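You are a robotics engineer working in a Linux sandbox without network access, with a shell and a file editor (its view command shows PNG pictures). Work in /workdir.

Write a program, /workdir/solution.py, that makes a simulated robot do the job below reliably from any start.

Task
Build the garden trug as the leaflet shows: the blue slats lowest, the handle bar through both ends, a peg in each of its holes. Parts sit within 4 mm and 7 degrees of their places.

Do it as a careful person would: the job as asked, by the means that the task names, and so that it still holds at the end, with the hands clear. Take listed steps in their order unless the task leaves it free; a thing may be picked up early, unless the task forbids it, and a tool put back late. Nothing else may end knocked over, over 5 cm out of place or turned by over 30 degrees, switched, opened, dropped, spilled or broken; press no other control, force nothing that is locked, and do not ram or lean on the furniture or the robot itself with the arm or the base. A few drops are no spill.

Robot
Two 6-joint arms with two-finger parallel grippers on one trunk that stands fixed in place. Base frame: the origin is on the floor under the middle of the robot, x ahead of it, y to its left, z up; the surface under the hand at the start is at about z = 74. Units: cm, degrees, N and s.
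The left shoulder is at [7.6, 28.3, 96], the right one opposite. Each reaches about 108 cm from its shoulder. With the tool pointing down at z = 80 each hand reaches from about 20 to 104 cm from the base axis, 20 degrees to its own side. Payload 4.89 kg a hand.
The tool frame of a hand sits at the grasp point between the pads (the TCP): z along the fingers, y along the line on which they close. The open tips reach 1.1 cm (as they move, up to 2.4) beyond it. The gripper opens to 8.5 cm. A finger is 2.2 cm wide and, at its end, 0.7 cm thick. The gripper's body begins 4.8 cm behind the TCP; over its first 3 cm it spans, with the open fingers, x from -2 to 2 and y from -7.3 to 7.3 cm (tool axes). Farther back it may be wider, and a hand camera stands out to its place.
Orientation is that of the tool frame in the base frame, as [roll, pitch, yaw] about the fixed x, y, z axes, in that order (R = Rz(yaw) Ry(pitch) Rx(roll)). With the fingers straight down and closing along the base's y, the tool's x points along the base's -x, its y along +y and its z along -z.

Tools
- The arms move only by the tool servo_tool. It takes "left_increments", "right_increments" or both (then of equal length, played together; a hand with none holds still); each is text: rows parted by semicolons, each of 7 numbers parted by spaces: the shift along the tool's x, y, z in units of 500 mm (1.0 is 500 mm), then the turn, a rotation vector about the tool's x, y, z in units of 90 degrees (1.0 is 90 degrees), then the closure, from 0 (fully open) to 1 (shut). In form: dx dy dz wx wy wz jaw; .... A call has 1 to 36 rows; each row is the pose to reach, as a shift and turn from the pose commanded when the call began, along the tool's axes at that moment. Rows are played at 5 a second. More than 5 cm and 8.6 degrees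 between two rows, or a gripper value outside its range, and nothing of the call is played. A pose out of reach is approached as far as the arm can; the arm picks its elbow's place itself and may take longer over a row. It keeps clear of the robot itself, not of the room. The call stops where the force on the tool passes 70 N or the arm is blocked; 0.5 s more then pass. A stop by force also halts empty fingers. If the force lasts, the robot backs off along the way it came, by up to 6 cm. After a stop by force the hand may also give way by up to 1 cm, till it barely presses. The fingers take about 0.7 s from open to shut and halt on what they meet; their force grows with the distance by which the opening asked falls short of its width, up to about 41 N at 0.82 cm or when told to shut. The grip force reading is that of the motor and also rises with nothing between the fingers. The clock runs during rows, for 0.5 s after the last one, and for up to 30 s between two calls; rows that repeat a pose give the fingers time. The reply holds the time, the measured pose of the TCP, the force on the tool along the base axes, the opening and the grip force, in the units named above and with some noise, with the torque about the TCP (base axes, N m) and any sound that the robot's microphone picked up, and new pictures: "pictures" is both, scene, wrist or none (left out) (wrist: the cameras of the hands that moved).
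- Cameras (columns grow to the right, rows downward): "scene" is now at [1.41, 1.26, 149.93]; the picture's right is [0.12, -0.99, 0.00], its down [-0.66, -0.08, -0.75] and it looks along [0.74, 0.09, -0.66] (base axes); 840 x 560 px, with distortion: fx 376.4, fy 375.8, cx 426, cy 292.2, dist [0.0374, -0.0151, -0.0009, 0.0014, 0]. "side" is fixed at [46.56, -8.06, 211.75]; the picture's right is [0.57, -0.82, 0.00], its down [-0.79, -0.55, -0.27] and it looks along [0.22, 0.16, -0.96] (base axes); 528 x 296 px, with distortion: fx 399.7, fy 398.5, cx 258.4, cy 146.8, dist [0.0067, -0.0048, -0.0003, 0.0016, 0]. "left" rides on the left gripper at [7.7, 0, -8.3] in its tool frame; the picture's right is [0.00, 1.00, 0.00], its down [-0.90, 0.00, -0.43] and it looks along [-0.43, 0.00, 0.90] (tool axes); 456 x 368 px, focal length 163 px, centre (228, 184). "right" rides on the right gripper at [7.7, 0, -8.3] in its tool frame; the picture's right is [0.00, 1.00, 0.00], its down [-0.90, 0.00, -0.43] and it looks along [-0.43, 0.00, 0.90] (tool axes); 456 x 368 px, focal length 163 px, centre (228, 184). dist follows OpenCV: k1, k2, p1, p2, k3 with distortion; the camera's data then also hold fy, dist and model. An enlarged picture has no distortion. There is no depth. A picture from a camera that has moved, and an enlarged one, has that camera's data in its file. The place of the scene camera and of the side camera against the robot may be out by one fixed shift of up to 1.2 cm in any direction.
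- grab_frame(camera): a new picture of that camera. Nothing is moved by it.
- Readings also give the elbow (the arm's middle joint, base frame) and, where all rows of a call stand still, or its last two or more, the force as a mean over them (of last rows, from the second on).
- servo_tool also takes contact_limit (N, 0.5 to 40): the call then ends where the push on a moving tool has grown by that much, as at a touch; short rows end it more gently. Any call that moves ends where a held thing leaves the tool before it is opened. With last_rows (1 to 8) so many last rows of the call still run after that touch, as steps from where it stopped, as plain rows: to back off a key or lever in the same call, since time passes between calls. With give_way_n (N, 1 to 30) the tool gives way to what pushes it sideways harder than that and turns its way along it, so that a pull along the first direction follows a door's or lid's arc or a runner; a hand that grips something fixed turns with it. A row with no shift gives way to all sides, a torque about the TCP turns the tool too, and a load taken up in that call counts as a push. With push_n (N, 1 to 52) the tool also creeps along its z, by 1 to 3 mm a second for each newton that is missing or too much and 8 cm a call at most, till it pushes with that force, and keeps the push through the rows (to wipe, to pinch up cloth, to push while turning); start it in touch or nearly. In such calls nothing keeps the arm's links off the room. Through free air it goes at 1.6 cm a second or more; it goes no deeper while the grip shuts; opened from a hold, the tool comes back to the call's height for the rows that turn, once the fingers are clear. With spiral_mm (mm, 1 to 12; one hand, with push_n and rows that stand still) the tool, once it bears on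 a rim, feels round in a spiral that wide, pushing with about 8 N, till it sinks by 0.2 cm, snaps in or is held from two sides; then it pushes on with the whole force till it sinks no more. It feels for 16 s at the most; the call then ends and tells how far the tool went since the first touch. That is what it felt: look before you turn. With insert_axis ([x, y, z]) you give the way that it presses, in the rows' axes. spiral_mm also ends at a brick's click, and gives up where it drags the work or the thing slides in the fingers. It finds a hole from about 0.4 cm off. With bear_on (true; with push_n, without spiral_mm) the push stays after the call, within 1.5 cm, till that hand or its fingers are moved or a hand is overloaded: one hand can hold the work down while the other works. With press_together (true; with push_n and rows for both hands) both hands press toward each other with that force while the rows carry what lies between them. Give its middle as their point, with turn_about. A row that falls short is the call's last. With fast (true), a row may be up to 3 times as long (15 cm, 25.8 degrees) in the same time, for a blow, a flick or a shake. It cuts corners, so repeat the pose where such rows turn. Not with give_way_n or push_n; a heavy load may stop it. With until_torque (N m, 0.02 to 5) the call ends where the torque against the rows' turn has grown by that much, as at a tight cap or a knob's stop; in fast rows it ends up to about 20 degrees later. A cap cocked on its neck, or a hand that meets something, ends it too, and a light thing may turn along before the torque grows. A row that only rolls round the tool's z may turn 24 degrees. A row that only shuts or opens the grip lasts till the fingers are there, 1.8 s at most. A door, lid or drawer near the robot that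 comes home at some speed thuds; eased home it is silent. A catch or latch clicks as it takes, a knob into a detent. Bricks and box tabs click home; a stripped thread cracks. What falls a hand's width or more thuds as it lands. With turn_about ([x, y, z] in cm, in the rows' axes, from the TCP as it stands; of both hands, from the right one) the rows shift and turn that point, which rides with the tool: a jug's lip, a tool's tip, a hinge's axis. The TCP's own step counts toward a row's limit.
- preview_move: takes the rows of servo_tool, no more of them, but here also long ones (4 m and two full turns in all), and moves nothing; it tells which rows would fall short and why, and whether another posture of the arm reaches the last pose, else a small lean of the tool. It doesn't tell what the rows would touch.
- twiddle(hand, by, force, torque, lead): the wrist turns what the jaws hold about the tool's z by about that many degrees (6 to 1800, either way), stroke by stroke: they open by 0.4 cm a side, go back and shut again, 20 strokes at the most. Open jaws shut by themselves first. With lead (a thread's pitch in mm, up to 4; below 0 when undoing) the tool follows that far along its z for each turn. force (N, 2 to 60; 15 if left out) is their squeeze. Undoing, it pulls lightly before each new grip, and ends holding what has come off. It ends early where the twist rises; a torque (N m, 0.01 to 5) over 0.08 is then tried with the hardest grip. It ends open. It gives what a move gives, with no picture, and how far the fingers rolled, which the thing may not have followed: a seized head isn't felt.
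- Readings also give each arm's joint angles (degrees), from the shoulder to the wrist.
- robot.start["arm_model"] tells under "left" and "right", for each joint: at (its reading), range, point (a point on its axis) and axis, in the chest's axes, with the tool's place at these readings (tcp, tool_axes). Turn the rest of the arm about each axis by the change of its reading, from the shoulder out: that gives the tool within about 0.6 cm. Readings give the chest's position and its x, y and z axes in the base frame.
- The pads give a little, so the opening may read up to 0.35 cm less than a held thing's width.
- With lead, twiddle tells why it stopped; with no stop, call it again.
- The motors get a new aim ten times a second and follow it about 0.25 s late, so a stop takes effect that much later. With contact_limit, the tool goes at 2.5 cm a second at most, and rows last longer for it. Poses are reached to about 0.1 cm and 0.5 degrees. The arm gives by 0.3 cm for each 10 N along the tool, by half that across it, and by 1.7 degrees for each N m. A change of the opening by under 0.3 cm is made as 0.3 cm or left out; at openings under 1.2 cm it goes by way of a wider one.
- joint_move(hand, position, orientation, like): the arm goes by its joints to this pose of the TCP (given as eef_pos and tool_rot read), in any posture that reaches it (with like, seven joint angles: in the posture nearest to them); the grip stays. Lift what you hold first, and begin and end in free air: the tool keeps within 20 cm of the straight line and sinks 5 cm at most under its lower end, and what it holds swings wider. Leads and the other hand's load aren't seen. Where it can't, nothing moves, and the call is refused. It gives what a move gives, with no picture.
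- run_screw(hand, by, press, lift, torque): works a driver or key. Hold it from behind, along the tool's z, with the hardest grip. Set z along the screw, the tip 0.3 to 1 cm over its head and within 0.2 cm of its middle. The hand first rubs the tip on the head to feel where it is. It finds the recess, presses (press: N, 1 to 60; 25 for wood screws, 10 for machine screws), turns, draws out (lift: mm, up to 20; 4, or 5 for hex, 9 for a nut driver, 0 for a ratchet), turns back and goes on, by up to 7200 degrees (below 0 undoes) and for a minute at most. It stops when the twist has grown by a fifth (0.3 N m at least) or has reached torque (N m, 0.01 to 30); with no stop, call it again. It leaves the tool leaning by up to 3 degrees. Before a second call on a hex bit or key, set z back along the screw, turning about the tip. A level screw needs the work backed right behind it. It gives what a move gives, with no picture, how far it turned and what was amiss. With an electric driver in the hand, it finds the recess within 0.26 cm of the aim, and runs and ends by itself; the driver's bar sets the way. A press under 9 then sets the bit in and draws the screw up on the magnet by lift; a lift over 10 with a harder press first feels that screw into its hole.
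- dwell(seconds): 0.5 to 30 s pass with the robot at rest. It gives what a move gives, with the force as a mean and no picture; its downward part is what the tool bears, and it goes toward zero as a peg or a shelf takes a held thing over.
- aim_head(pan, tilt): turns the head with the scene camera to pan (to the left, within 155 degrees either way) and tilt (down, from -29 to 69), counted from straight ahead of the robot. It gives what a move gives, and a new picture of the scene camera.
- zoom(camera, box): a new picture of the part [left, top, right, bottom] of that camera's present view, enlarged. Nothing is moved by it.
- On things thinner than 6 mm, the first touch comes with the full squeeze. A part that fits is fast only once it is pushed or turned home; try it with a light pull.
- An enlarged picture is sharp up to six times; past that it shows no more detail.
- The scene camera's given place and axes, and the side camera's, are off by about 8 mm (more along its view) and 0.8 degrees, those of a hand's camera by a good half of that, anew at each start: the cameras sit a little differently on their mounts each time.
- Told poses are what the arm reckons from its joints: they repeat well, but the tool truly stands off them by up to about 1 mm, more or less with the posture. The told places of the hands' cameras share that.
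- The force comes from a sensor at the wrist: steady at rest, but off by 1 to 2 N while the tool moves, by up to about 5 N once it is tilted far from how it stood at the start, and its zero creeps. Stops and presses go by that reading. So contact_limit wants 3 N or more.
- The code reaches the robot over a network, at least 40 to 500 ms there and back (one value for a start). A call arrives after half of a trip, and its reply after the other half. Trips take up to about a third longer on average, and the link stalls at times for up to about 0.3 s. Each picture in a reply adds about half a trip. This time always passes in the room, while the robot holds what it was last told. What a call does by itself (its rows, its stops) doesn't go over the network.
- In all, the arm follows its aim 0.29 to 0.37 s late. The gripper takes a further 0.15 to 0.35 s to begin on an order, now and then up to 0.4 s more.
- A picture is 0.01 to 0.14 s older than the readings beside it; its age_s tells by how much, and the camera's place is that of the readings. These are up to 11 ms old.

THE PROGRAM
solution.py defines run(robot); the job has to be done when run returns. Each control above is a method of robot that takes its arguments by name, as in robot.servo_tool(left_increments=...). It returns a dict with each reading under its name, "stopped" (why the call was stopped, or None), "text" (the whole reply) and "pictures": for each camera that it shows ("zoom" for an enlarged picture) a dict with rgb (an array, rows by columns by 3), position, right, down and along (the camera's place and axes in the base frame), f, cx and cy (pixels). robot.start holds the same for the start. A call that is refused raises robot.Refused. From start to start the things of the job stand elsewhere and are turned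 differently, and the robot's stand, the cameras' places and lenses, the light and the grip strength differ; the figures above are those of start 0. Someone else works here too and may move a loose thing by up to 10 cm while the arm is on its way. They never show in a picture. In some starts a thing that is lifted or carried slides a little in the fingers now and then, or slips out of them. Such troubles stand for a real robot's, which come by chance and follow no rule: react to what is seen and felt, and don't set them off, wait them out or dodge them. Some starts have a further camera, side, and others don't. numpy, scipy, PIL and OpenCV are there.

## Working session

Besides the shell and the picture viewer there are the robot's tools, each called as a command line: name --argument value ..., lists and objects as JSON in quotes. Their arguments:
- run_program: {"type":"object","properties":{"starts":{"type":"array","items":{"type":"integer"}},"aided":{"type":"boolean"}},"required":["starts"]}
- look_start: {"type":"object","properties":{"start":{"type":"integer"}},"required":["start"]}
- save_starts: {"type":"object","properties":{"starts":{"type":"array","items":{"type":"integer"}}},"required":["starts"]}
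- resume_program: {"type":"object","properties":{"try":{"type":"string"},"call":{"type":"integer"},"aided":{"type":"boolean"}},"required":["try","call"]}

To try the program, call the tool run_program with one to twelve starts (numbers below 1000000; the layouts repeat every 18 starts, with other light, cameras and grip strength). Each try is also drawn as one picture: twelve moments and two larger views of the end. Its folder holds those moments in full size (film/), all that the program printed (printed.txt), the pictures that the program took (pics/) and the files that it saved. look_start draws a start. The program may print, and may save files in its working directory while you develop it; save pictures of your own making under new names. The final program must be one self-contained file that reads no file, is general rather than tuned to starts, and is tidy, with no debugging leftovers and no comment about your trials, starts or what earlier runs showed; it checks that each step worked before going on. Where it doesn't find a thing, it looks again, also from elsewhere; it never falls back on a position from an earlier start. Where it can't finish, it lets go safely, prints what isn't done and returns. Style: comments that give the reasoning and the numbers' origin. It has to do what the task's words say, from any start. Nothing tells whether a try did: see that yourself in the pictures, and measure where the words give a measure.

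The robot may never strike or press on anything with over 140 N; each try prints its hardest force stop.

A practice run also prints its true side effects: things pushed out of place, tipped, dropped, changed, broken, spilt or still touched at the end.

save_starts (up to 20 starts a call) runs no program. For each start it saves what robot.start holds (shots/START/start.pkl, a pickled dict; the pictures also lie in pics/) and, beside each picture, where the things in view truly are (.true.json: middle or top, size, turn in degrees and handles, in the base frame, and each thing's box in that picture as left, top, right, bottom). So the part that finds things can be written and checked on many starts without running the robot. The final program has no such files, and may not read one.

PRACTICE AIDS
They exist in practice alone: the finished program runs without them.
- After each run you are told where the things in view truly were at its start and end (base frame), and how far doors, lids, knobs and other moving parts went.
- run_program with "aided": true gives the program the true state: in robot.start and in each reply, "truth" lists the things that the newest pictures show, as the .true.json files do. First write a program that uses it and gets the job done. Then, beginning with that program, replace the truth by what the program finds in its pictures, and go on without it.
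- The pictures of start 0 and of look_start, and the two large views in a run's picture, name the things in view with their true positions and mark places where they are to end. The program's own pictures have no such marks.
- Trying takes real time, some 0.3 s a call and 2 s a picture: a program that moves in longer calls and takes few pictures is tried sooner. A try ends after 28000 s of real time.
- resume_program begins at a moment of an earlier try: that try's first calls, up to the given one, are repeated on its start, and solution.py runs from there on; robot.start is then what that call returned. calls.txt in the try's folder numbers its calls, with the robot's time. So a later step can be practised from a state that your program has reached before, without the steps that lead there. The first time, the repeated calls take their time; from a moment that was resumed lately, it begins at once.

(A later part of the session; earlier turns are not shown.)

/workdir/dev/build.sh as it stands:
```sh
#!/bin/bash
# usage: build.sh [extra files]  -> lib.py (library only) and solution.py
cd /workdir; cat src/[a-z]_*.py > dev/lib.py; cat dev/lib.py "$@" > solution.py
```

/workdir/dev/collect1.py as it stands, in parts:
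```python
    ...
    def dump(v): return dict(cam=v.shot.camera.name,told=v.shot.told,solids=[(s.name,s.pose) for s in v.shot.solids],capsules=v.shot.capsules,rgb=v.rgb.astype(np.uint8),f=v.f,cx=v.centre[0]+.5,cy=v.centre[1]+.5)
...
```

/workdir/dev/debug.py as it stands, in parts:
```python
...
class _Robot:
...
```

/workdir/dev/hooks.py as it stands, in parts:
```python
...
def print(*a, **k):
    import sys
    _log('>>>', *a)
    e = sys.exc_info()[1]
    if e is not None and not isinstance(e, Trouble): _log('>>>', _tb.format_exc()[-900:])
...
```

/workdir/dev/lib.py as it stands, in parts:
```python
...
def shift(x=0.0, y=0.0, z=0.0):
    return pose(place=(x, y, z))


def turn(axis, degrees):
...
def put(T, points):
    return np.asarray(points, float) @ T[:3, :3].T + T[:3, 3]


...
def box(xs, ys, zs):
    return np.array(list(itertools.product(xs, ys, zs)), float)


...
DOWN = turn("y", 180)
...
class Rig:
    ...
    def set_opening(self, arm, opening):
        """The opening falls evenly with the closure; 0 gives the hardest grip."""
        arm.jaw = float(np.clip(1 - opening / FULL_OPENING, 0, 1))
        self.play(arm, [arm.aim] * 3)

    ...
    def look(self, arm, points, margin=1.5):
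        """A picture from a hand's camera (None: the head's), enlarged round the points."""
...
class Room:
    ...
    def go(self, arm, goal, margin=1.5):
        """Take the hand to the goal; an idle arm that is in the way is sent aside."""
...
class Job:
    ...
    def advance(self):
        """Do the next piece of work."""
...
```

```bash
cd /workdir; cat dev/lg.sh; dev/lg.sh 013_start22 60 300 'outlook|cand|route' 200 | head -150
```

```text
#!/bin/bash
# lg.sh RUN FROM TO [exclude]
awk -v a=$2 -v b=$3 '{n=substr($0,2); sub(/^ +/,"",n); n=n+0; if(n>=a&&n<=b) print}' /workdir/runs/$1/log.txt | grep -v -E "${4:-outlook|guided|_measure|cand}" | sed -e 's/  */ /g' | cut -c1-${5:-170}
[ 65 199s] RECOGNISE peg [88.55 19.68] False o025_recognise.jpg cpu 0.4
[ 76 228s] RECOGNISE peg [84.55 -8.32] False o026_recognise.jpg cpu 0.4
[ 87 264s] RECOGNISE peg [84.55 47.68] [83.75 31.66 77.88] rpy[-108.2 1.3 3.7] o027_recognise.jpg cpu 2.0
[ 87 264s] plan blue slat [74.58 47.53 76.5 ] -> [84.25 19.48 77.1 ] 4.42 left fit [2. 0. 1.99] rpy[180. 0. 180.] direct cpu 0.7
[ 87 264s] plan blue slat [74.71 -7.44 76.5 ] -> [84.25 19.48 77.1 ] 4.60 left fit [2. 0. 1.99] rpy[180. 0. 180.] direct cpu 1.7
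[ 93 282s] fit o028_confirm.jpg blue slat 0.95 d0.03 [74.59 47.51 76.5 ] rpy[-0. 0. 90.1]
[ 96 290s] took left 0.88 [-0.7 -0.6 0.5]
[ 97 293s] resting [53.96 24.08 78.01] rpy[180. 0.2 -89.9] cpu 0.0
[101 305s] lose blue slat [54.02 22.01 77.53] rpy[34.9 0. 89.9]
[101 305s] >>> Trouble: laid down on purpose.
[118 355s] RECOGNISE blue slat [54.02 22.01] [54.43 22.2 74.39] rpy[90.6 -0. 91.7] o029_recognise.jpg cpu 2.4
[118 355s] plan blue slat [54.31 26.2 74.39] -> [84.25 19.48 77.1 ] 11.29 right pass [ 3.5 -1.89 0. ] rpy[ 90. 0. 180.] INDIRECT cpu 0.8
[118 355s] PUSH blue slat [54.43 22.2 74.39] rpy[90.6 -0. 91.7] ('left', '[54.8 9.51 76.6 ] rpy[180. 0. 180.]', array([54.65, 14.51, 76.6 ])) cpu 0.9
[123 365s] fit o030_confirm.jpg blue slat 0.99 d0.10 [54.41 22.29 74.38] rpy[90.8 -0.2 91.7]
[123 365s] lose blue slat [54.28 27.2 74.39] rpy[90.6 -0. 91.7]
[141 416s] RECOGNISE blue slat [54.28 27.2 ] [54.46 26.38 74.39] rpy[90.5 0. 90.9] o031_recognise.jpg cpu 3.2
[141 416s] plan blue slat [54.46 26.38 74.39] -> [84.24 19.48 77.1 ] 11.29 right pass [ 3.5 -1.89 0. ] rpy[ 90. 0. 180.] INDIRECT cpu 0.8
[141 416s] plan blue slat [74.72 -7.44 76.5 ] -> [84.24 19.48 77.1 ] 4.62 left fit [2. 0. 1.99] rpy[180. 0. 180.] direct cpu 1.3
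[141 416s] NO VIEW right [ 45.02 -48. 107.98] rpy[179.8 0.1 179.9] cpu 0.5
[146 430s] fit o032_confirm.jpg blue slat 0.96 d0.10 [74.66 -7.52 76.49] rpy[ 0. -0. -89.9]
[149 438s] took left 0.88 [-0.6 -0.8 0.4]
[154 450s] fit o033_measure.jpg blue slat 0.95 d0.11 | frame 0.93 d0.07 
[154 450s] measured [ 0.14 -0. 13.44] F [-0.9 -0.8 0.8] w 0.88
[156 454s] guided [-0.05 0.01 0. -0.12 -0.1 -0.09] [-0.3 -0.4 -0.2]
[157 458s] guided [-0.01 0.03 0.05 -0.12 -0.1 -0.09] [-0.8 -0.1 0.5]
[160 458s] fit o034_measure.jpg blue slat 0.96 d0.13 | frame 0.94 d0.01 
[160 458s] measured [-0.04 -0.04 8.36] F [-0.8 -0.1 0.5] w 0.88
[161 460s] guided [ 0.02 0.01 -0.06 0.12 -0.1 -0.14] [-0.6 0. 0.6]
[162 465s] guided [ 0.02 0.02 -0.01 0.12 -0.1 -0.14] [-1.2 -0.9 0.5]
[167 469s] fit o035_confirm.jpg blue slat 0.88 d0.17 [84.29 19.37 77.04] rpy[ 0. -0.3 -93. ]
[167 469s] SEATED blue slat [-0.05 -0.02 -0.07 0. 0.29 -0.38]
[171 477s] plan blue slat [54.65 26.56 74.36] -> [74.84 19.89 77.1 ] 11.29 right pass [ 3.5 -1.89 0. ] rpy[ 90. 0. 180.] INDIRECT cpu 1.1
[176 489s] fit o036_confirm.jpg blue slat 0.95 d0.31 [54.44 26.63 74.16] rpy[-89.5 0.1 91. ]
[179 497s] took right 3.8 [-0.6 -0.9 2.3]
[181 500s] meeting ('[55.25 8.5 84.59] rpy[-134.9 0.1 -30.2]', '[4. 0. 1.99] rpy[180. 0. 180.]') cpu 0.1
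[190 520s] took left 0.88 [-1.6 -2. 1.7]
[199 543s] fit o037_measure.jpg blue slat 0.97 d0.06 | frame 0.91 d0.03 
[199 543s] measured [ 0.04 0.03 13.36] F [ 0.2 -1.1 -0.8] w 0.88
[201 547s] guided [ 0.05 -0.01 -0.05 0.32 0.33 -0.15] [-0.1 -0.6 0.5]
[203 552s] guided [ 0.03 0. 0.04 -0.18 0.24 -0.14] [-0.3 0. -0.1]
[206 552s] fit o038_measure.jpg blue slat 0.96 d0.06 | frame 0.92 d0.03 
[206 552s] measured [-0.1 0.02 8.35] F [-0.3 0. -0.1] w 0.88
[208 556s] guided [ 0.02 -0.04 0.1 -0.16 -0.17 -0.03] [ 0.4 -0.2 0. ]
[209 560s] guided [-0.02 0.07 -0.06 -0.16 -0.17 0.07] [-0.7 -1. -0.2]
[214 565s] fit o039_confirm.jpg blue slat 0.98 d0.08 [74.9 19.86 77.09] rpy[ -0.1 0.1 -92.7]
[214 565s] SEATED blue slat [-0.02 -0.05 -0.04 0.19 -0.06 -0.1 ]
[219 578s] plan plain slat [79.36 47.53 76.49] -> [84.26 19.47 80.93] 4.08 left fit [-0. 0. 1.99] rpy[180. 0. 180.] direct cpu 0.5
[219 578s] plan plain slat [79.58 -7.53 76.48] -> [84.26 19.47 80.93] 4.73 left fit [-0. 0. 1.99] rpy[180. 0. 180.] direct cpu 1.6
[225 595s] fit o040_confirm.jpg plain slat 0.97 d0.03 [79.37 47.51 76.5 ] rpy[-0. -0. 90.2]
[228 603s] took left 0.88 [-0.2 -1.4 0.3]
[234 618s] fit o041_measure.jpg plain slat 0.89 d0.06 | frame 0.93 d0.03 
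[234 618s] measured [0.07 0.01 9.58] F [-0.6 -0.4 0.2] w 0.88
[236 622s] guided [ 0.03 -0.01 0. 0.16 0.12 -0.11] [-0.1 0. -0.5]
[237 626s] guided [-0. 0.02 0.03 0.16 0.12 -0.11] [-0.2 -1.4 0.2]
[240 626s] best_fit find_in_hand plain slat 0.87 [84.28 19.56 85.42] rpy[ 0.2 0.1 -92.6] o042_find_in_hand.jpg cpu 1.9
[240 626s] fit o043_measure.jpg plain slat 0.86 d0.13 | frame 0.93 d0.04 
[240 626s] measured [0.05 0. 4.57] F [-0.2 -1.4 0.2] w 0.88
[242 632s] guided [ 0.02 -0.01 -0.04 -0.19 -0.03 0.03] [0.2 1.4 1.1]
[243 635s] guided [ 0.11 0.02 -0.01 -0.19 0.07 0.03] [-0.3 -0.9 0.8]
[248 639s] fit o044_confirm.jpg plain slat 0.93 d0.14 [84.28 19.49 80.91] rpy[ 2. -0.2 -92.7]
[248 639s] SEATED plain slat [ 0.06 -0.02 -0.03 -1.99 0.18 -0.09]
[253 651s] plan plain slat [79.59 -7.53 76.47] -> [74.88 19.82 80.93] 4.76 left fit [-0. 0. 1.99] rpy[180. 0. 180.] direct cpu 2.0
[260 687s] fit o045_confirm.jpg plain slat 0.97 d0.14 [79.45 -7.51 76.48] rpy[ -0. 0. -89.9]
[263 695s] took left 0.88 [-0.4 -0.9 0.7]
[268 704s] fit o046_measure.jpg plain slat 0.91 d0.03 | frame 0.92 d0.07 
[268 704s] measured [ 0.07 -0.11 9.62] F [-0.6 -0.6 -0.7] w 0.88
[270 708s] guided [-0.02 -0.02 -0.01 -0.15 -0.1 0.05] [-0.8 -1.1 0.3]
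[271 712s] guided [-0.02 -0.01 -0. -0.15 -0.1 0.05] [-0.9 -0.4 -0.1]
[274 712s] fit o047_measure.jpg plain slat 0.92 d0.04 | frame 0.92 d0.03 
[274 712s] measured [ 0.02 -0.02 4.53] F [-0.9 -0.4 -0.1] w 0.88
[274 712s] guided [-0.02 0.02 0.03 -0.17 -0.08 0.08] [-0.9 -0.4 -0.1]
[275 716s] guided [-0.01 0.01 0.04 -0.17 -0.08 0.08] [ 0.5 -0.4 -0.2]
[280 720s] fit o048_confirm.jpg plain slat 0.86 d0.37 [74.72 19.81 81. ] rpy[ -5.1 0. -92.7]
[280 720s] lose plain slat [74.72 19.81 81. ] rpy[ -5.1 0. -92.7]
[280 720s] >>> Trouble: the plain slat does not sit in its place.
[295 758s] RECOGNISE plain slat [74.72 19.81] [74.8 19.94 80.91] rpy[-0.3 0.1 87.2] o049_recognise.jpg cpu 6.9
[295 758s] SEATED plain slat [ 0.11 0.06 -0.01 -0.24 0.1 -0.04]
[298 758s] plan bar [56.75 -0.85 74.96] -> [79.57 19.6 89.02] 2.40 right fit [-14.5 -0. 1.83] rpy[180. -15. -0.] direct cpu 0.2
```

```bash
cd /workdir; dev/lg.sh 013_start22 0 90 'outlook|route' 200 | head -70;  dev/lg.sh 013_start22 330 480 'outlook|route|guided|_measure' 200 | head -90
```

```text
[ 4 7s] fit o001_scan.jpg sheet 0.66 d0.69 [90.67 20.48 74.06] rpy[ -0. 0. -88.7]
[ 7 13s] best_fit sight_frame frame 0.91 [73.34 17.84 73.38] rpy[-0.4 -0.5 87.2] o002_sight_frame.jpg cpu 1.2
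[ 9 20s] best_fit sight_frame frame 0.87 [80.18 19.39 73.85] rpy[-0.6 0.1 87.3] o003_sight_frame.jpg cpu 1.5
[ 11 30s] best_fit sight_frame frame 0.91 [79.75 20.11 73.49] rpy[ 0.4 -0.4 87.9] o004_sight_frame.jpg cpu 1.4
[ 13 36s] best_fit sight_frame frame 0.92 [79.42 19.55 73.35] rpy[ 0.1 -0.8 87.1] o005_sight_frame.jpg cpu 1.3
[ 17 48s] best_fit sight_frame frame 0.9 [79.52 20. 75. ] rpy[-0.1 0.2 87.8] o006_sight_frame.jpg cpu 1.4
[ 19 55s] best_fit sight_frame frame 0.9 [79.11 19.64 74.95] rpy[ 0. 0.2 87.9] o007_sight_frame.jpg cpu 1.5
[ 21 64s] best_fit sight_frame frame 0.91 [78.58 19.81 74.35] rpy[-0.2 0.2 87.9] o008_sight_frame.jpg cpu 1.4
[ 25 78s] fit o009_calibrate.jpg frame 0.66 d5.99 [78.8 19.66 74.86] rpy[-0. 0. 87.9]
[ 25 78s] >>> Trouble: the cameras do not agree on where the frame stands.
[ 27 80s] fit o010_scan.jpg sheet 0.67 d0.47 [90.68 20.47 74.05] rpy[ -0. 0. -88.7]
[ 29 86s] best_fit sight_frame frame 0.93 [79.77 19.94 73.37] rpy[-0.4 -0.5 87.3] o011_sight_frame.jpg cpu 1.4
[ 31 93s] best_fit sight_frame frame 0.87 [80.2 19.38 73.77] rpy[-0.6 0.2 87.2] o012_sight_frame.jpg cpu 1.5
[ 33 103s] best_fit sight_frame frame 0.92 [79.76 20.06 73.54] rpy[ 0.5 -0.3 87.8] o013_sight_frame.jpg cpu 1.5
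[ 35 110s] best_fit sight_frame frame 0.92 [79.42 19.55 73.35] rpy[-0.1 -0.6 87.2] o014_sight_frame.jpg cpu 1.3
[ 40 126s] best_fit sight_frame frame 0.9 [79.11 19.62 74.97] rpy[ 0.1 0.3 87.7] o015_sight_frame.jpg cpu 1.4
[ 46 148s] fit o016_calibrate.jpg frame 0.93 d0.38 [79.53 19.68 74. ] rpy[-0. -0. 87.5]
[ 46 148s] calibrated [('scene', array([-0.31, 1.01, -0.2 , 0.23, -0.06, 0.02])), ('left', array([ 0.08, 0.37, -0.55, 0.48, -0.38, -0.32])), ('right', array([-0.39, -0.67, 0.69, 0.06, -0.25, 0.4 ]))] 
[ 48 150s] fit o017_scan.jpg sheet 0.58 d0.43 [90.03 20.81 74.09] rpy[ -0. 0. -88.6]
[ 51 150s] best_fit take_stock blue slat 0.99 [74.58 47.53 76.5 ] rpy[-0. 0. 90.2] o018_take_stock.jpg cpu 0.1
[ 51 150s] best_fit take_stock blue slat 0.98 [74.71 -7.42 76.5 ] rpy[-0. 0. 90.2] o019_take_stock.jpg cpu 0.1
[ 51 150s] best_fit take_stock bar 1.0 [56.72 -0.84 74.99] rpy[-0. 0. 67.9] o020_take_stock.jpg cpu 0.1
[ 51 150s] best_fit take_stock plain slat 0.98 [79.36 47.53 76.5 ] rpy[ 0. 0. 90.2] o021_take_stock.jpg cpu 0.1
[ 51 150s] best_fit take_stock plain slat 0.99 [79.51 -7.46 76.5 ] rpy[ 0. -0. 90.2] o022_take_stock.jpg cpu 0.1
[ 51 150s] best_fit take_stock peg 0.99 [85.21 3.1 76.5 ] rpy[ 0. -0. -6.4] o023_take_stock.jpg cpu 0.1
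[ 51 150s] best_fit take_stock block 1.0 [66.11 -4.94 74. ] rpy[-0. -0. 90.2] o024_take_stock.jpg cpu 0.1
[ 65 199s] RECOGNISE peg [88.55 19.68] False o025_recognise.jpg cpu 0.4
[ 76 228s] RECOGNISE peg [84.55 -8.32] False o026_recognise.jpg cpu 0.4
[ 87 264s] cand 0.62 [83.62 33.18 79.13] rpy[-178.5 -5.3 44.7]
[ 87 264s] cand 0.63 [83.61 33.19 79.13] rpy[175.4 2.8 178.5]
[ 87 264s] cand 0.83 [83.75 31.66 77.88] rpy[-108.2 1.3 3.7]
[ 87 264s] cand 0.49 [83.64 32.9 78.15] rpy[ 1.2 6.9 -1. ]
[ 87 264s] RECOGNISE peg [84.55 47.68] [83.75 31.66 77.88] rpy[-108.2 1.3 3.7] o027_recognise.jpg cpu 2.0
[ 87 264s] plan blue slat [74.58 47.53 76.5 ] -> [84.25 19.48 77.1 ] 4.42 left fit [2. 0. 1.99] rpy[180. 0. 180.] direct cpu 0.7
[ 87 264s] plan blue slat [74.71 -7.44 76.5 ] -> [84.25 19.48 77.1 ] 4.60 left fit [2. 0. 1.99] rpy[180. 0. 180.] direct cpu 1.7
[334 831s] fit o055_confirm.jpg bar 0.97 d0.09 [79.49 19.6 88.98] rpy[-0.7 0.1 87.2]
[334 831s] SEATED bar [-0.01 0.06 -0. -0.63 0.11 0.04]
[339 841s] plan peg [85.23 3.1 76.49] -> [80.06 32.53 89.65] 7.96 left fit [1.68 0. 3.34] rpy[180. -30. 180.] direct cpu 2.3
[339 841s] plan peg [83.75 31.66 77.88] -> [80.06 32.53 89.65] 6.15 left fit [-1.84 0. 3.19] rpy[180. 45. 180.] direct cpu 0.2
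[346 862s] fit o056_confirm.jpg peg 0.36 d0.13 [83.76 31.76 77.82] rpy[-179.9 71.7 -85.8]
[346 862s] lose peg [83.75 31.66 77.88] rpy[-180. 71.8 -85.8]
[346 862s] >>> Trouble: the peg is not where it was.
[362 913s] cand 0.64 [83.78 31.53 77.77] rpy[-179.1 71.7 -86. ]
[362 913s] cand 0.4 [80.2 32.15 89.35] rpy[-0.8 -0. 87.3]
[362 913s] cand 0.86 [78.88 6.61 89.88] rpy[-0.7 0.1 87.3]
[362 913s] cand 0.93 [83.71 33.14 76.39] rpy[-2.7 -0.7 -3.6]
[362 913s] cand 0.93 [83.71 33.14 76.39] rpy[-2.7 -0.7 -3.5]
[362 913s] cand 0.67 [83.75 33.26 79.15] rpy[-179.8 -1.5 177.7]
[362 913s] cand 0.66 [83.75 33.25 79.15] rpy[-178.7 0.8 53.7]
[362 913s] RECOGNISE peg [83.75 31.66] [83.71 33.14 76.39] rpy[-2.7 -0.7 -3.5] o057_recognise.jpg cpu 2.3
[362 913s] plan peg [85.24 3.09 76.49] -> [80.08 32.52 89.65] 7.97 left fit [1.68 0. 3.34] rpy[180. -30. 180.] direct cpu 2.3
[362 913s] plan peg [83.71 33.14 76.39] -> [80.08 32.52 89.65] 5.81 left fit [1.84 0. 3.19] rpy[180. -45. 180.] direct cpu 0.9
[368 935s] fit o058_confirm.jpg peg 1.00 d0.22 [83.64 33.22 76.52] rpy[-0.2 1. 90. ]
[371 942s] took left 1.56 [-1.8 -1.5 -1.1]
[372 945s] resting [60.79 8.03 76.77] rpy[ 180. 44.9 -179.9] cpu 0.0
[377 964s] lose peg [64.08 8. 74.83] rpy[-40.6 -89.8 40.7]
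[377 964s] >>> Trouble: laid down on purpose.
[394 1011s] cand 0.88 [64.05 8.01 74.89] rpy[-16.8 -89.8 16.8]
[394 1011s] cand 0.94 [80.11 32.49 89.52] rpy[-0.7 0.2 87.3]
[394 1011s] cand 0.48 [79.12 6.64 89.49] rpy[ 0.1 0.3 87.4]
[394 1011s] cand 0.88 [64.05 8.01 74.89] rpy[-74. -89. 74.]
[394 1011s] cand 0.87 [64.05 8.01 74.9 ] rpy[ 60.2 -89.2 -60.2]
[394 1011s] cand 0.88 [64.05 8.01 74.9 ] rpy[-89.5 -38.3 89.8]
[394 1011s] cand 0.88 [64.05 8.01 74.9 ] rpy[ 89.5 -46.7 -89.6]
[394 1011s] RECOGNISE peg [64.08 8. ] [64.05 8.01 74.89] rpy[-16.8 -89.8 16.8] o059_recognise.jpg cpu 2.5
[394 1011s] plan peg [60.05 8.01 74.89] -> [80.09 32.52 89.65] 5.32 left fit [1.84 0. 3.19] rpy[180. -45. 180.] direct cpu 0.4
[394 1011s] PUSH peg [64.05 8.01 74.89] rpy[-16.8 -89.8 16.8] ('left', '[68.47 8.02 76.6 ] rpy[-180. 0. -135.]', array([63.47, 8.01, 76.6 ])) cpu 0.4
[399 1021s] fit o060_confirm.jpg peg 0.98 d0.05 [64.07 8.01 74.87] rpy[-13.7 -89.1 13.9]
[399 1021s] lose peg [59.05 8.01 74.89] rpy[-16.8 -89.8 16.8]
[418 1073s] cand 0.49 [59.61 8.2 75.08] rpy[ -3.7 -87.1 -1.8]
[418 1073s] cand 0.5 [80.02 32.58 89.65] rpy[-0.8 0.2 87.3]
[418 1073s] cand 0.5 [78.85 6.42 89.87] rpy[-0.8 -0.4 87.3]
[418 1073s] cand 0.86 [59.94 8.33 74.78] rpy[ 82.3 -89.1 -95.4]
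[418 1073s] cand 0.86 [59.94 8.33 74.78] rpy[-88.9 -81.9 75.9]
[418 1073s] cand 0.86 [59.94 8.33 74.78] rpy[-89.8 -46.1 76.8]
[418 1073s] cand 0.5 [59.08 8.81 73.26] rpy[ 4.4 -21.7 1.9]
[418 1073s] RECOGNISE peg [59.05 8.01] [59.94 8.33 74.78] rpy[-88.9 -81.9 75.9] o061_recognise.jpg cpu 2.5
[418 1073s] plan peg [85.24 3.09 76.49] -> [80.07 32.52 89.65] 8.02 left fit [1.68 0. 3.34] rpy[180. -30. 180.] direct cpu 2.5
[418 1073s] plan peg [59.94 8.33 74.78] -> [80.07 32.52 89.65] 5.37 left fit [1.84 0. 3.19] rpy[180. -45. 180.] direct cpu 0.3
[424 1092s] fit o062_confirm.jpg peg 0.95 d0.06 [59.91 8.35 74.81] rpy[ -1. -89.6 -12. ]
[427 1100s] took left 1.56 [-0.1 -2.5 -3.2]
[433 1114s] measured [ 0.1 -0.03 5.48] F [-1.7 -2. -1.2] w 1.56
[439 1120s] measured [-0.03 0.04 3.34] F [-1.7 -2.2 -0.5] w 1.56
[444 1124s] measured [-0.01 -0.06 2.26] F [-2.5 -2.2 -1.1] w 1.56
[452 1135s] fit o066_confirm.jpg peg 0.98 d0.06 [80.13 32.49 89.65] rpy[-0.3 -0.1 87.1]
[452 1135s] SEATED peg [-0.02 -0.03 0.03 0.26 -0.17 -0. ]
[457 1146s] plan peg [85.24 3.09 76.49] -> [78.87 6.64 89.63] 5.47 right fit [-1.68 0. 3.34] rpy[180. 30. 180.] direct cpu 2.0
[463 1162s] fit o067_confirm.jpg peg 1.00 d0.10 [85.16 3.05 76.48] rpy[-0. -0. 77.5]
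[466 1170s] took right 1.59 [ 0.1 -0.3 -0.4]
[471 1177s] measured [ 0.09 -0.04 5.53] F [ 0.5 -0.5 -1.6] w 1.59
[477 1183s] measured [-0.01 0.01 3.37] F [ 0.3 0.2 -0.5] w 1.59
```

View /workdir/runs/013_start22/o027_recognise.jpg

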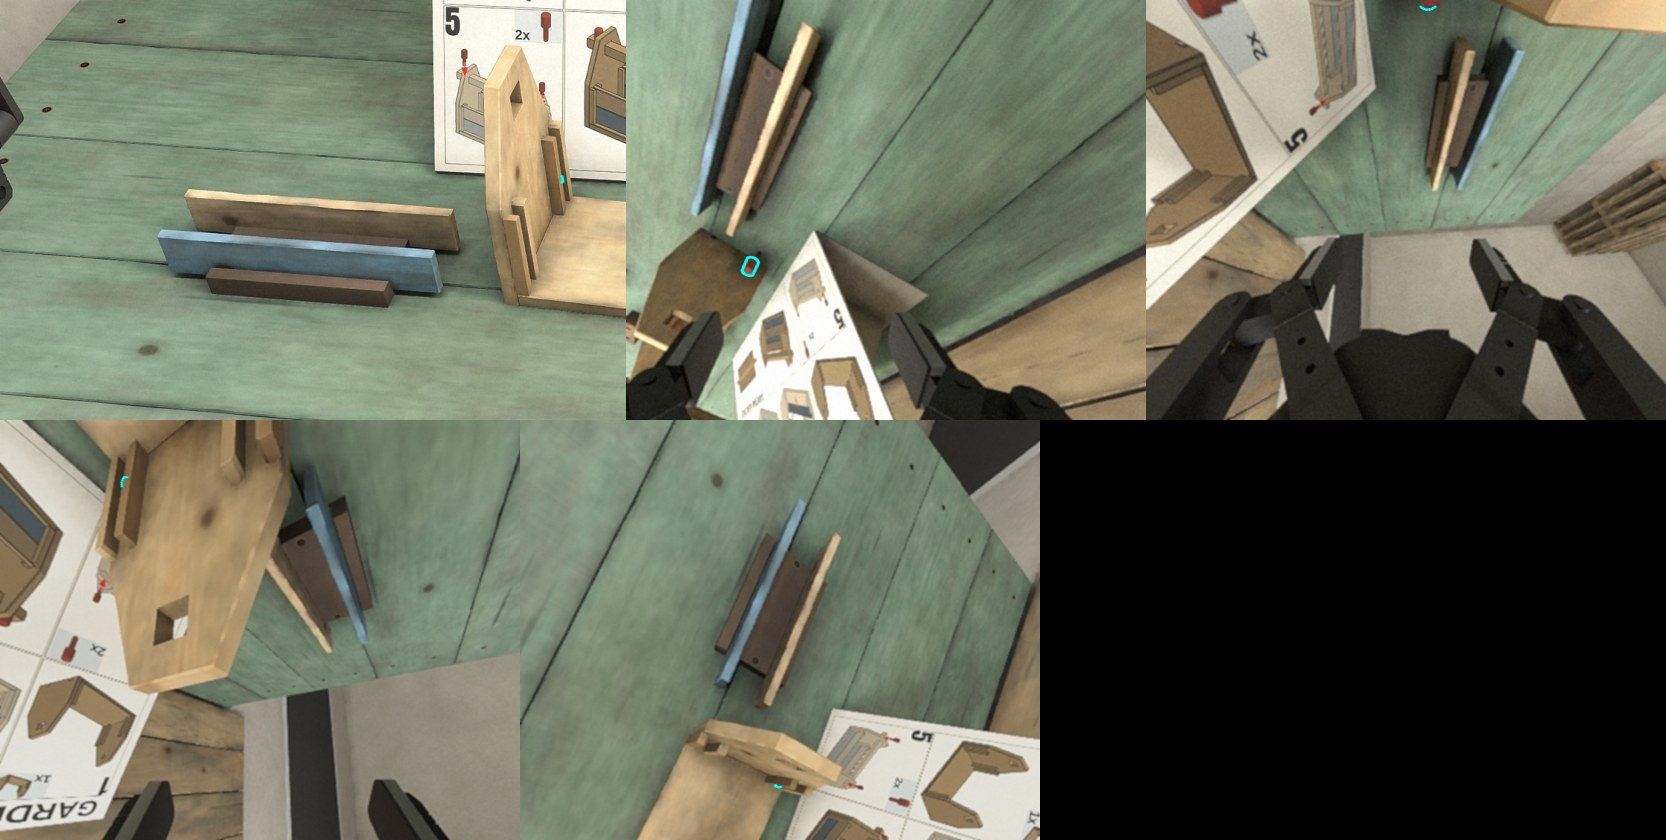

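```bash
cd /workdir; dev/lg.sh 013_start25 120 290 'cand' 220 | head -120
```

```text
[123 352s] fit o022_measure.jpg blue slat 0.94 d0.05 | frame 0.93 d0.03 
[123 352s] measured [ 0.07 0.04 13.46] F [ 0.6 -0.6 -0.6] w 0.88
[125 356s] guided [ 0.08 -0. 0.01 0.07 0.11 0.02] [ 0.3 -0.7 -0.2]
[126 359s] guided [0.01 0.03 0.04 0.07 0.11 0.02] [ 0. -0.9 -0.6]
[129 359s] fit o023_measure.jpg blue slat 0.96 d0.13 | frame 0.93 d0.06 
[129 359s] measured [-0.05 0.01 8.39] F [ 0. -0.9 -0.6] w 0.88
[130 361s] guided [-0.03 -0.02 0.01 0.05 -0.08 -0.2 ] [ 0.2 -1.3 0. ]
[131 366s] guided [-0.08 -0.05 0. 0.05 -0.08 -0.2 ] [ 0.1 -0.4 -0.3]
[136 370s] fit o024_confirm.jpg blue slat 0.94 d0.12 [78.56 12.38 77.04] rpy[ 0.1 -0. -93.1]
[136 370s] SEATED blue slat [ 0.08 0.07 -0.04 -0.08 0.03 0.03]
[140 378s] plan blue slat [53.87 33.25 74.39] -> [69.2 12.83 77.07] 11.01 left pass [ 3.5 -1.89 0. ] rpy[ 90. 0. 180.] INDIRECT cpu 0.1
[145 387s] fit o025_confirm.jpg blue slat 0.94 d0.33 [53.73 33.38 74.15] rpy[-90. 0.2 96.3]
[148 395s] took left 3.8 [-0.5 -0.2 8.1]
[150 397s] meeting ('[62.52 9.49 84.47] rpy[-135. -0.3 -179.8]', '[4. 0. 1.99] rpy[180. 0. 180.]') cpu 0.1
[150 397s] route left [[63.0, 9.0, 84.0]] cpu 0.2
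[160 422s] took right 0.92 [-0.8 -1.4 -0.6]
[164 432s] outlook left [ 53.3 23.62 106.16] rpy[-137.4 29.1 -138.5] cpu 1.4
[164 432s] route right [[52.0, 12.0, 85.0], [52.0, 12.0, 85.0], [67.0, 14.0, 85.0], [67.0, 14.0, 89.0], [69.0, 17.0, 92.0]] cpu 1.9
[169 444s] fit o026_measure.jpg blue slat 0.95 d0.02 | frame 0.86 d0.22 
[169 444s] measured [ 0.1 0.04 12.54] F [-0.8 1. -1.4] w 0.88
[171 450s] guided [-0. -0.04 0.09 -0.19 0.08 0.01] [-0.3 1.5 -1.7]
[174 450s] fit o027_measure.jpg blue slat 0.95 d0.04 | frame 0.86 d0.02 
[174 450s] measured [-0.02 -0.07 13.48] F [-0.3 1.5 -1.7] w 0.88
[175 452s] guided [-0.02 0. -0.05 -0.25 0.09 0.01] [-0.6 1.6 -1.7]
[176 455s] guided [-0.04 -0.03 0.09 -0.25 0.09 0.01] [-0.6 1.4 -1.1]
[179 455s] fit o028_measure.jpg blue slat 0.94 d0.04 | frame 0.89 d0.03 
[179 455s] measured [-0.03 -0. 8.37] F [-0.6 1.4 -1.1] w 0.88
[180 457s] guided [-0.02 0.01 -0.07 -0.22 0.1 0.06] [-0.9 1. -0.8]
[181 460s] STOP servo_tool stopped in row 13 (right hand): the force on the tool changed by as much as was asked; the commanded pose now lies on the row's line, as far along as the tool got [('left', [-0.5, -1.3, -0.5], 
[182 462s] STOP servo_tool stopped in row 5 (right hand): the force on the tool changed by as much as was asked; the commanded pose now lies on the row's line, as far along as the tool got [('left', [-0.4, -1.1, -0.7], 4
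[182 462s] >>> Trouble: the blue slat met something on its way in.
[184 466s] outlook left [ 60.73 38.1 103. ] rpy[-134. 22.6 -170.5] cpu 1.0
[187 466s] fit o029_measure.jpg blue slat 0.97 d0.06 | frame 0.91 d0.07 
[187 466s] measured [-0.13 -0.01 3.13] F [-1.7 1.9 -1.3] w 0.88
[189 470s] STOP servo_tool stopped in row 5 (right hand): the force on the tool changed by as much as was asked; the commanded pose now lies on the row's line, as far along as the tool got [('left', [-0.2, 0.0, -1.0], 4.
[189 470s] guided [-0.08 -0.03 0.11 0.22 0.82 -0.04] [-0.3 0.8 0. ]
[192 470s] fit o030_measure.jpg blue slat 0.95 d0.01 | frame 0.89 d0.15 
[192 470s] measured [-0.08 -0.01 4.21] F [-0.3 0.8 0. ] w 0.88
[194 474s] guided [ 0.05 -0.01 -0.02 -0. 0.04 0.13] [-1.1 1. -0.6]
[197 474s] fit o031_measure.jpg blue slat 0.97 d0.01 | frame 0.90 d0.07 
[197 474s] measured [-0.01 0.01 3.99] F [-1.1 1. -0.6] w 0.88
[198 476s] guided [ 0.01 0.04 -0. -0.07 -0. -0.06] [-1.2 1.5 -0.6]
[199 477s] STOP servo_tool stopped in row 4 (right hand): the force on the tool changed by as much as was asked; the commanded pose now lies on the row's line, as far along as the tool got [('left', [0.4, 0.0, -0.7], 4.9
[200 479s] STOP servo_tool stopped in row 7 (right hand): the force on the tool changed by as much as was asked; the commanded pose now lies on the row's line, as far along as the tool got [('left', [0.0, 0.1, -0.7], 4.9
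[200 479s] >>> Trouble: the blue slat met something on its way in.
[202 481s] outlook left [ 60.72 38.28 103. ] rpy[-134.1 22.6 -170.5] cpu 0.8
[205 481s] fit o032_measure.jpg blue slat 0.94 d0.17 | frame 0.93 d0.12 
[205 481s] measured [-0.07 -0.02 2.26] F [-0.3 2. -2.3] w 0.88
[207 486s] guided [-0.11 0.04 0.04 0.03 0.27 0.13] [-1.3 1.2 -1.6]
[210 486s] fit o033_measure.jpg blue slat 0.95 d0.18 | frame 0.86 d0.19 
[210 486s] measured [-0.1 -0.07 3.05] F [-1.3 1.2 -1.6] w 0.88
[212 489s] guided [-0.09 0.06 -0.02 -0.16 0.24 -0.23] [-1.2 1.2 -2.3]
[213 491s] STOP servo_tool stopped in row 4 (right hand): the force on the tool changed by as much as was asked; the commanded pose now lies on the row's line, as far along as the tool got [('left', [0.2, 0.0, -0.6], 4.9
[214 492s] STOP servo_tool stopped in row 4 (right hand): the force on the tool changed by as much as was asked; the commanded pose now lies on the row's line, as far along as the tool got [('left', [0.3, 0.0, -0.8], 4.9
[214 492s] >>> Trouble: the blue slat met something on its way in.
[215 498s] guided [-0.13 0.05 0. -0.16 -0.16 -0.13] [-0.7 1.3 -1.9]
[215 498s] meeting None cpu 0.0
[215 498s] resting [59.01 19.31 78.26] rpy[-180. -8.7 -90.1] cpu 0.0
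[215 498s] route right [[59.0, 19.0, 81.0]] cpu 0.1
[219 508s] lose blue slat [59.03 15.07 76.1 ] rpy[-0. 0.4 89.8]
[224 518s] fit o034_confirm.jpg plain slat 0.80 d0.03 [78.39 36.87 76.46] rpy[ 0. -0. 90.1]
[226 523s] outlook left [67.8 30.41 97.49] rpy[-145.5 -5.5 177.9] cpu 0.3
[228 528s] outlook left [63.12 13.68 96.51] rpy[ 168.3 13.7 -121.8] cpu 0.3
[231 536s] outlook right [58.8 17.33 96.85] rpy[-173.9 16.8 -179.3] cpu 0.3
[233 540s] outlook right [52.81 -1.92 97.25] rpy[ 149.3 41.6 -161.8] cpu 0.3
[235 544s] RECOGNISE blue slat [59.03 15.07] [58.95 15.13 75.88] rpy[ 0.9 0.1 89.7] o035_recognise.jpg cpu 2.5
[235 544s] plan blue slat [58.95 15.13 75.88] -> [69.11 13.11 77.2 ] 2.55 right fit [2. 0. 1.99] rpy[180. 0. 180.] direct cpu 1.7
[236 554s] outlook left [ 78.74 33.43 102.49] rpy[-130.6 -7.4 176.3] cpu 1.4
[241 563s] fit o036_confirm.jpg blue slat 0.94 d0.11 [58.97 15.1 75.85] rpy[ 0. -0.1 89.9]
[244 570s] took right 0.88 [-0.3 1.3 -0.7]
[245 573s] route right [[69.0, 15.0, 93.0]] cpu 0.1
[249 576s] fit o037_measure.jpg blue slat 0.95 d0.09 | frame 0.88 d0.06 
[249 576s] measured [ 0.04 -0.16 12.34] F [-1.2 1.3 -1.7] w 0.88
[251 580s] guided [-0.02 0.02 -0.06 0.23 -0.22 -0.15] [-1.1 1.4 -1.7]
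[254 580s] fit o038_measure.jpg blue slat 0.91 d0.09 | frame 0.90 d0.04 
[254 580s] measured [-0.02 -0.01 13.37] F [-1.1 1.4 -1.7] w 0.88
[254 580s] guided [-0.02 -0.01 -0.03 0.31 -0.14 -0.12] [-1.1 1.4 -1.7]
[255 584s] guided [ 0.01 -0. -0.07 0.31 -0.04 -0.12] [-1.1 1.1 -1.4]
[258 584s] fit o039_measure.jpg blue slat 0.93 d0.05 | frame 0.90 d0.02 
[258 584s] measured [-0.01 -0. 8.23] F [-1.1 1.1 -1.4] w 0.88
[260 588s] guided [-0.01 0.02 -0.05 -0.11 -0.32 0.33] [-0.4 1.4 -1.5]
[262 594s] guided [ 0. 0.01 -0.02 -0.21 0.18 -0.17] [-1.2 1.2 -1.3]
[267 599s] fit o040_confirm.jpg blue slat 0.96 d0.11 [69.04 13.18 77.04] rpy[-0.2 -0. 85.1]
[267 599s] SEATED blue slat [ 0.03 0.06 -0.08 -0.17 -0.01 -0.08]
[272 610s] plan plain slat [ 79.58 -17.63 76.4 ] -> [78.5 12.37 80.89] 6.19 right fit [0.41 0. 2.14] rpy[180. -10. 180.] direct cpu 2.3
[272 610s] plan plain slat [78.39 36.85 76.46] -> [78.5 12.37 80.89] 3.99 left fit [-0. 0. 1.99] rpy[180. 0. 180.] direct cpu 0.3
[273 619s] outlook right [87.13 -2.92 97.89] rpy[ 130.4 -7.8 -176.6] cpu 0.8
[278 627s] fit o041_confirm.jpg plain slat 0.54 d0.09 [78.43 36.9 76.46] rpy[ 0. 0. 89.9]
[278 627s] lose plain slat [78.39 36.85 76.46] rpy[ 0. -0. 90.]
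[278 627s] >>> Trouble: the plain slat is not where it was.
[285 644s] outlook left [83.36 34.91 96.31] rpy[-166.2 11.2 91.3] cpu 0.2
[287 649s] outlook left [81.14 31.26 96.02] rpy[164.3 9. 178.8] cpu 0.2
[290 658s] outlook right [ 68.15 31.16 101.11] rpy[166.6 32.5 176.3] cpu 0.2
```

View /workdir/runs/013_start22/o058_confirm.jpg

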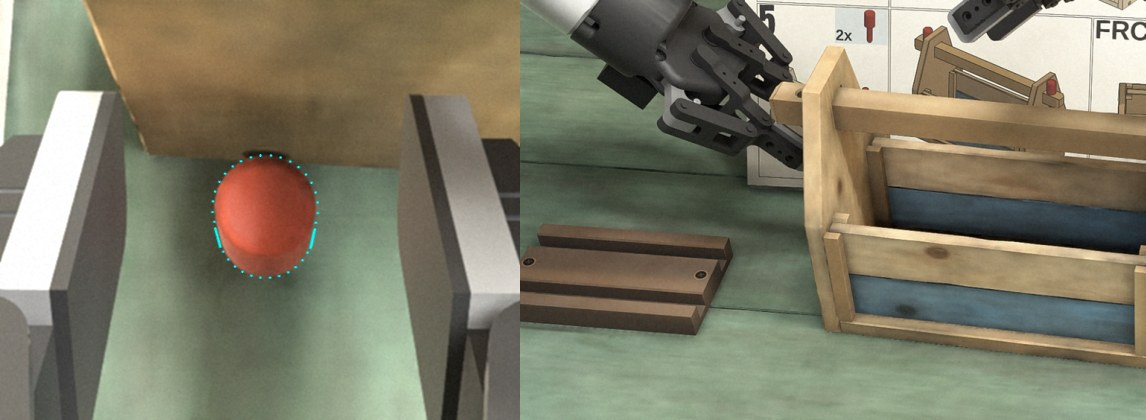

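```bash
cd /workdir; cat dev/stack.py; python3 dev/stack.py runs/013_start25 28 29 32; grep -a "STOP" runs/013_start25/log.txt | sed -e 's/stopped in row/row/; s/the force on the tool changed.*got//' | head -20
```

```text
import sys,cv2,glob,numpy as np
run=sys.argv[1];ims=[]
for k in sys.argv[2:]:
    f=glob.glob(f'{run}/o{int(k):03d}_*.jpg') if k.isdigit() else glob.glob(f'{run}/{k}')
    ims+=[cv2.imread(x) for x in sorted(f)]
w=max(i.shape[1] for i in ims)
cv2.imwrite('/workdir/tmp/a.jpg',np.vstack([np.pad(i,((0,0),(0,w-i.shape[1]),(0,0))) for i in ims]),[cv2.IMWRITE_JPEG_QUALITY,90])
[181   460s]   STOP servo_tool row 13 (right hand):  [('left', [-0.5, -1.3, -0.5], 4.96), ('right', [-2.2, 1.0, -0.2], 0.92)]
[182   462s]   STOP servo_tool row 5 (right hand):  [('left', [-0.4, -1.1, -0.7], 4.96), ('right', [-0.4, 1.2, -3.4], 0.88)]
[189   470s]   STOP servo_tool row 5 (right hand):  [('left', [-0.2, 0.0, -1.0], 4.96), ('right', [-0.3, 0.8, 0.0], 0.88)]
[199   477s]   STOP servo_tool row 4 (right hand):  [('left', [0.4, 0.0, -0.7], 4.96), ('right', [-0.3, 0.8, -0.8], 0.88)]
[200   479s]   STOP servo_tool row 7 (right hand):  [('left', [0.0, 0.1, -0.7], 4.96), ('right', [-0.9, 0.7, -3.1], 0.88)]
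[213   491s]   STOP servo_tool row 4 (right hand):  [('left', [0.2, 0.0, -0.6], 4.96), ('right', [0.5, 0.8, -2.9], 0.92)]
[214   492s]   STOP servo_tool row 4 (right hand):  [('left', [0.3, 0.0, -0.8], 4.96), ('right', [-0.6, 1.6, -2.9], 0.92)]
```

View /workdir/tmp/a.jpg

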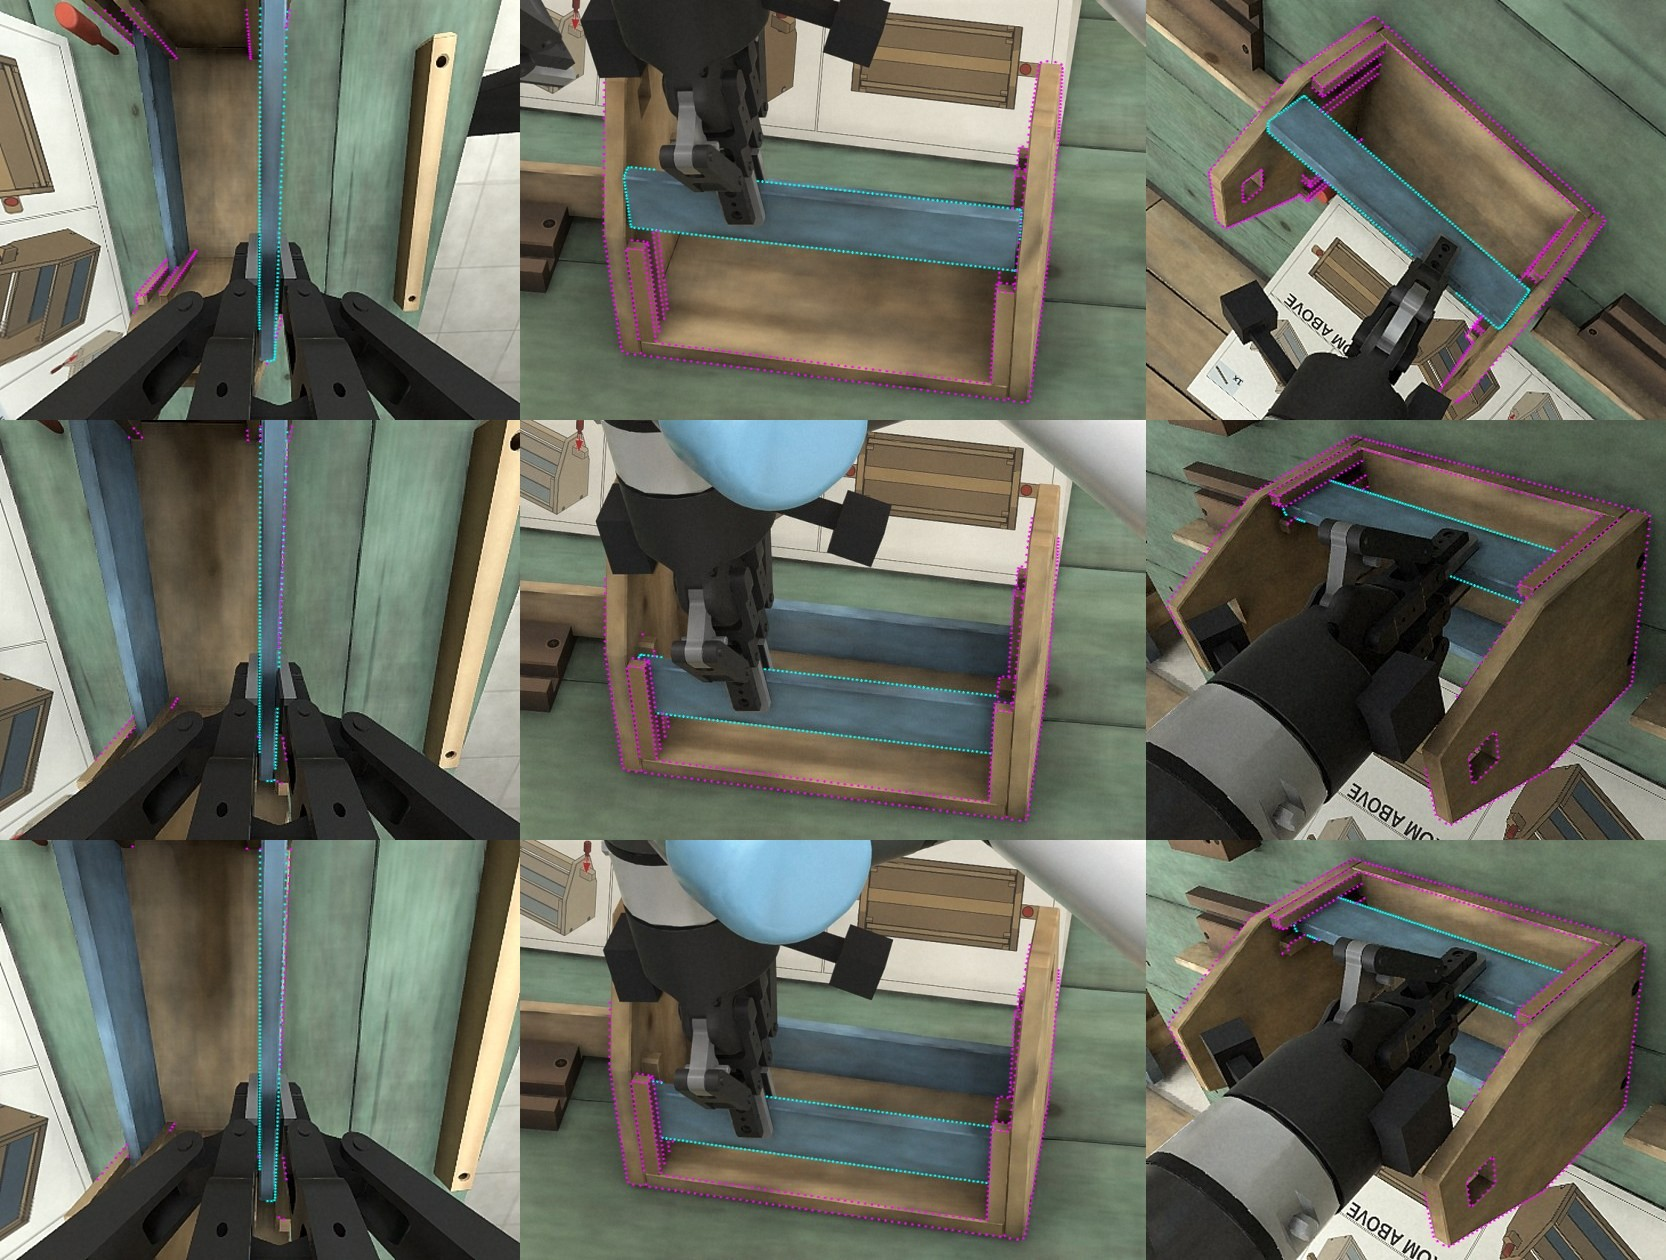

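```bash
cd /workdir; grep -a calibrated runs/013_start25/log.txt; sed -n 183,190p runs/013_start25/calls.txt | cut -c1-300; ls runs/013_start25/pics | sed -n 1,400p | grep -E "^(18[5-7]|20[3-5])"; cat dev/t_body.py | head -40
```

```text
[ 25    71s] calibrated [('scene', array([ 0.01, -0.78,  0.6 ,  0.75,  0.14, -0.2 ])), ('left', array([-0.14,  0.13, -0.25, -0.13, -0.49,  0.61])), ('right', array([-0.45,  0.12,  1.57,  0.14,  0.15, -0.18]))] level 73.954
183 461.7 s zoom
184 466.0 s servo_tool
185 466.0 s zoom
186 466.1 s zoom
187 466.2 s zoom
188 468.0 s servo_tool
189 469.9 s servo_tool
190 470.0 s zoom
203_zoom.json
203_zoom.png
import sys; sys.path.insert(0,'dev')
from lib import *
import pickle,geo_fit as gf
st=pickle.load(open('shots/0/start.pkl','rb'))
np.set_printoptions(precision=2,suppress=True)
for h in HANDS:
    k=Linkage(st,h); T=pose(Rotation.from_euler('xyz',st[h+'_tool_rot'],degrees=True).as_matrix(),st[h+'_eef_pos'])
    s=k.solve(T); print(k.offsets,k.upper,k.fore,k.tool,k.wrist,s[:2],s[2][2][0],st[h+'_elbow'])
k=Linkage(st,'left')
for i in (16,24,40,56): print(k.solve(gf.L[i][2])[:2])
print(MOUNT-gf.MOUNT)
for s in (FRAME,BAR,PEG,BLUE_SLAT,SHEET,Gripper.at(2).shape): print(len(s.points),len(s.planes))
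# scene camera by frame in picture 79
p=gf.L[79][1];C=gf.camT(p);F=shift(80.82,17.04,74.05)@turn('z',-92.09)
def pr(X,C): c=put(inv(C),X);return np.c_[p['cx']+p['f']*c[:,0]/c[:,2]-.5,p['cy']+p['f']*c[:,1]/c[:,2]-.5]
sc=736/564
obj=np.array([(70.43,17.67+12.95,76),(70.43,17.67-12.95,76),(87.6,-3.5,79),(79.6,-18.2,78.4),(79.6,58.2,78.4),(84.4,-18.2,78.4),(84.4,58.2,78.4),put(F,(11.4,0,18)),put(F,(-11.4,0,18))])
uv=(np.array([(1301,694),(1606,721),(1712,571),(1882,646),(1035,578),(1877,609),(1056,546),(1615,479),(1338,466)])-[912,0])/sc
from scipy.optimize import least_squares
r=least_squares(lambda x:np.r_[(pr(obj[:8],C@twist(x))-uv[:8]).ravel(),x],np.zeros(6));print(r.x,r.fun[:16]);C=C@twist(r.x)
im=cv2.resize(p['rgb'][:,:,::-1],None,fx=2.5,fy=2.5,interpolation=cv2.INTER_CUBIC);T=gf.L[78][2];g=Gripper.at(2.6)
for u in pr(put(T,g.points),C): cv2.circle(im,tuple(((u+.5)*2.5).astype(int)),1,(0,255,255),-1)
for a,b,r in k.solve(T)[2]:
    for q in np.linspace(a,b,2): 
        z=put(inv(C),q)[2]
        if z>5: cv2.circle(im,tuple((pr(q[None],C)[0]*2.5).astype(int)),int(r*p['f']/z*2.5),(0,0,255),1)
im=im[100:1250,300:1500]
w=[]
for i,o in ((64,8.5),(72,2.5),(76,0)):
    q=gf.L[i][1];v=q['rgb'][:,:,::-1].copy();c=put(inv(MOUNT@twist(gf.X0)),Gripper.at(o).shape.points);c=c[c[:,2]>1]
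    for u in c[:,:2]/c[:,2:]*q['f']+[228,184]: cv2.circle(v,tuple(u.astype(int)),1,(0,255,255),-1)
    w.append(v)
w=np.vstack(w);cv2.imwrite('tmp/a.png',np.hstack([im[:1104],w]))
```

```bash
cd /workdir/dev; cat > look_hand.py <<'E'
def run(robot):
    job = Job(_Robot(robot)); rig, room = job.rig, job.room
    job.advance()
    out = []
    arm = rig.arms[1]
    for opening, spin in ((0.9, 90), (0.9, 0), (2.5, 0), (2.5, -90), (5.5, -90), (5.5, 0)):
        rig.set_opening(arm, opening)
        T = shift(42, -4, 104) @ turn('y', 40) @ turn('z', spin) @ DOWN
        try: room.go(arm, T)
        except Trouble as e: print(e); continue
        v = rig.look(None, put(arm.pose, box((-9, 9), (-8, 8), (-22, 3))), 0.5)
        out.append((arm.pose, arm.opening, v.shot.pose, v.f, v.centre, v.picture['rgb']))
    _pickle.dump(out, open('hand.pkl', 'wb'))
E
./build.sh dev/debug.py dev/look_hand.py
```

```text
(no output)
```

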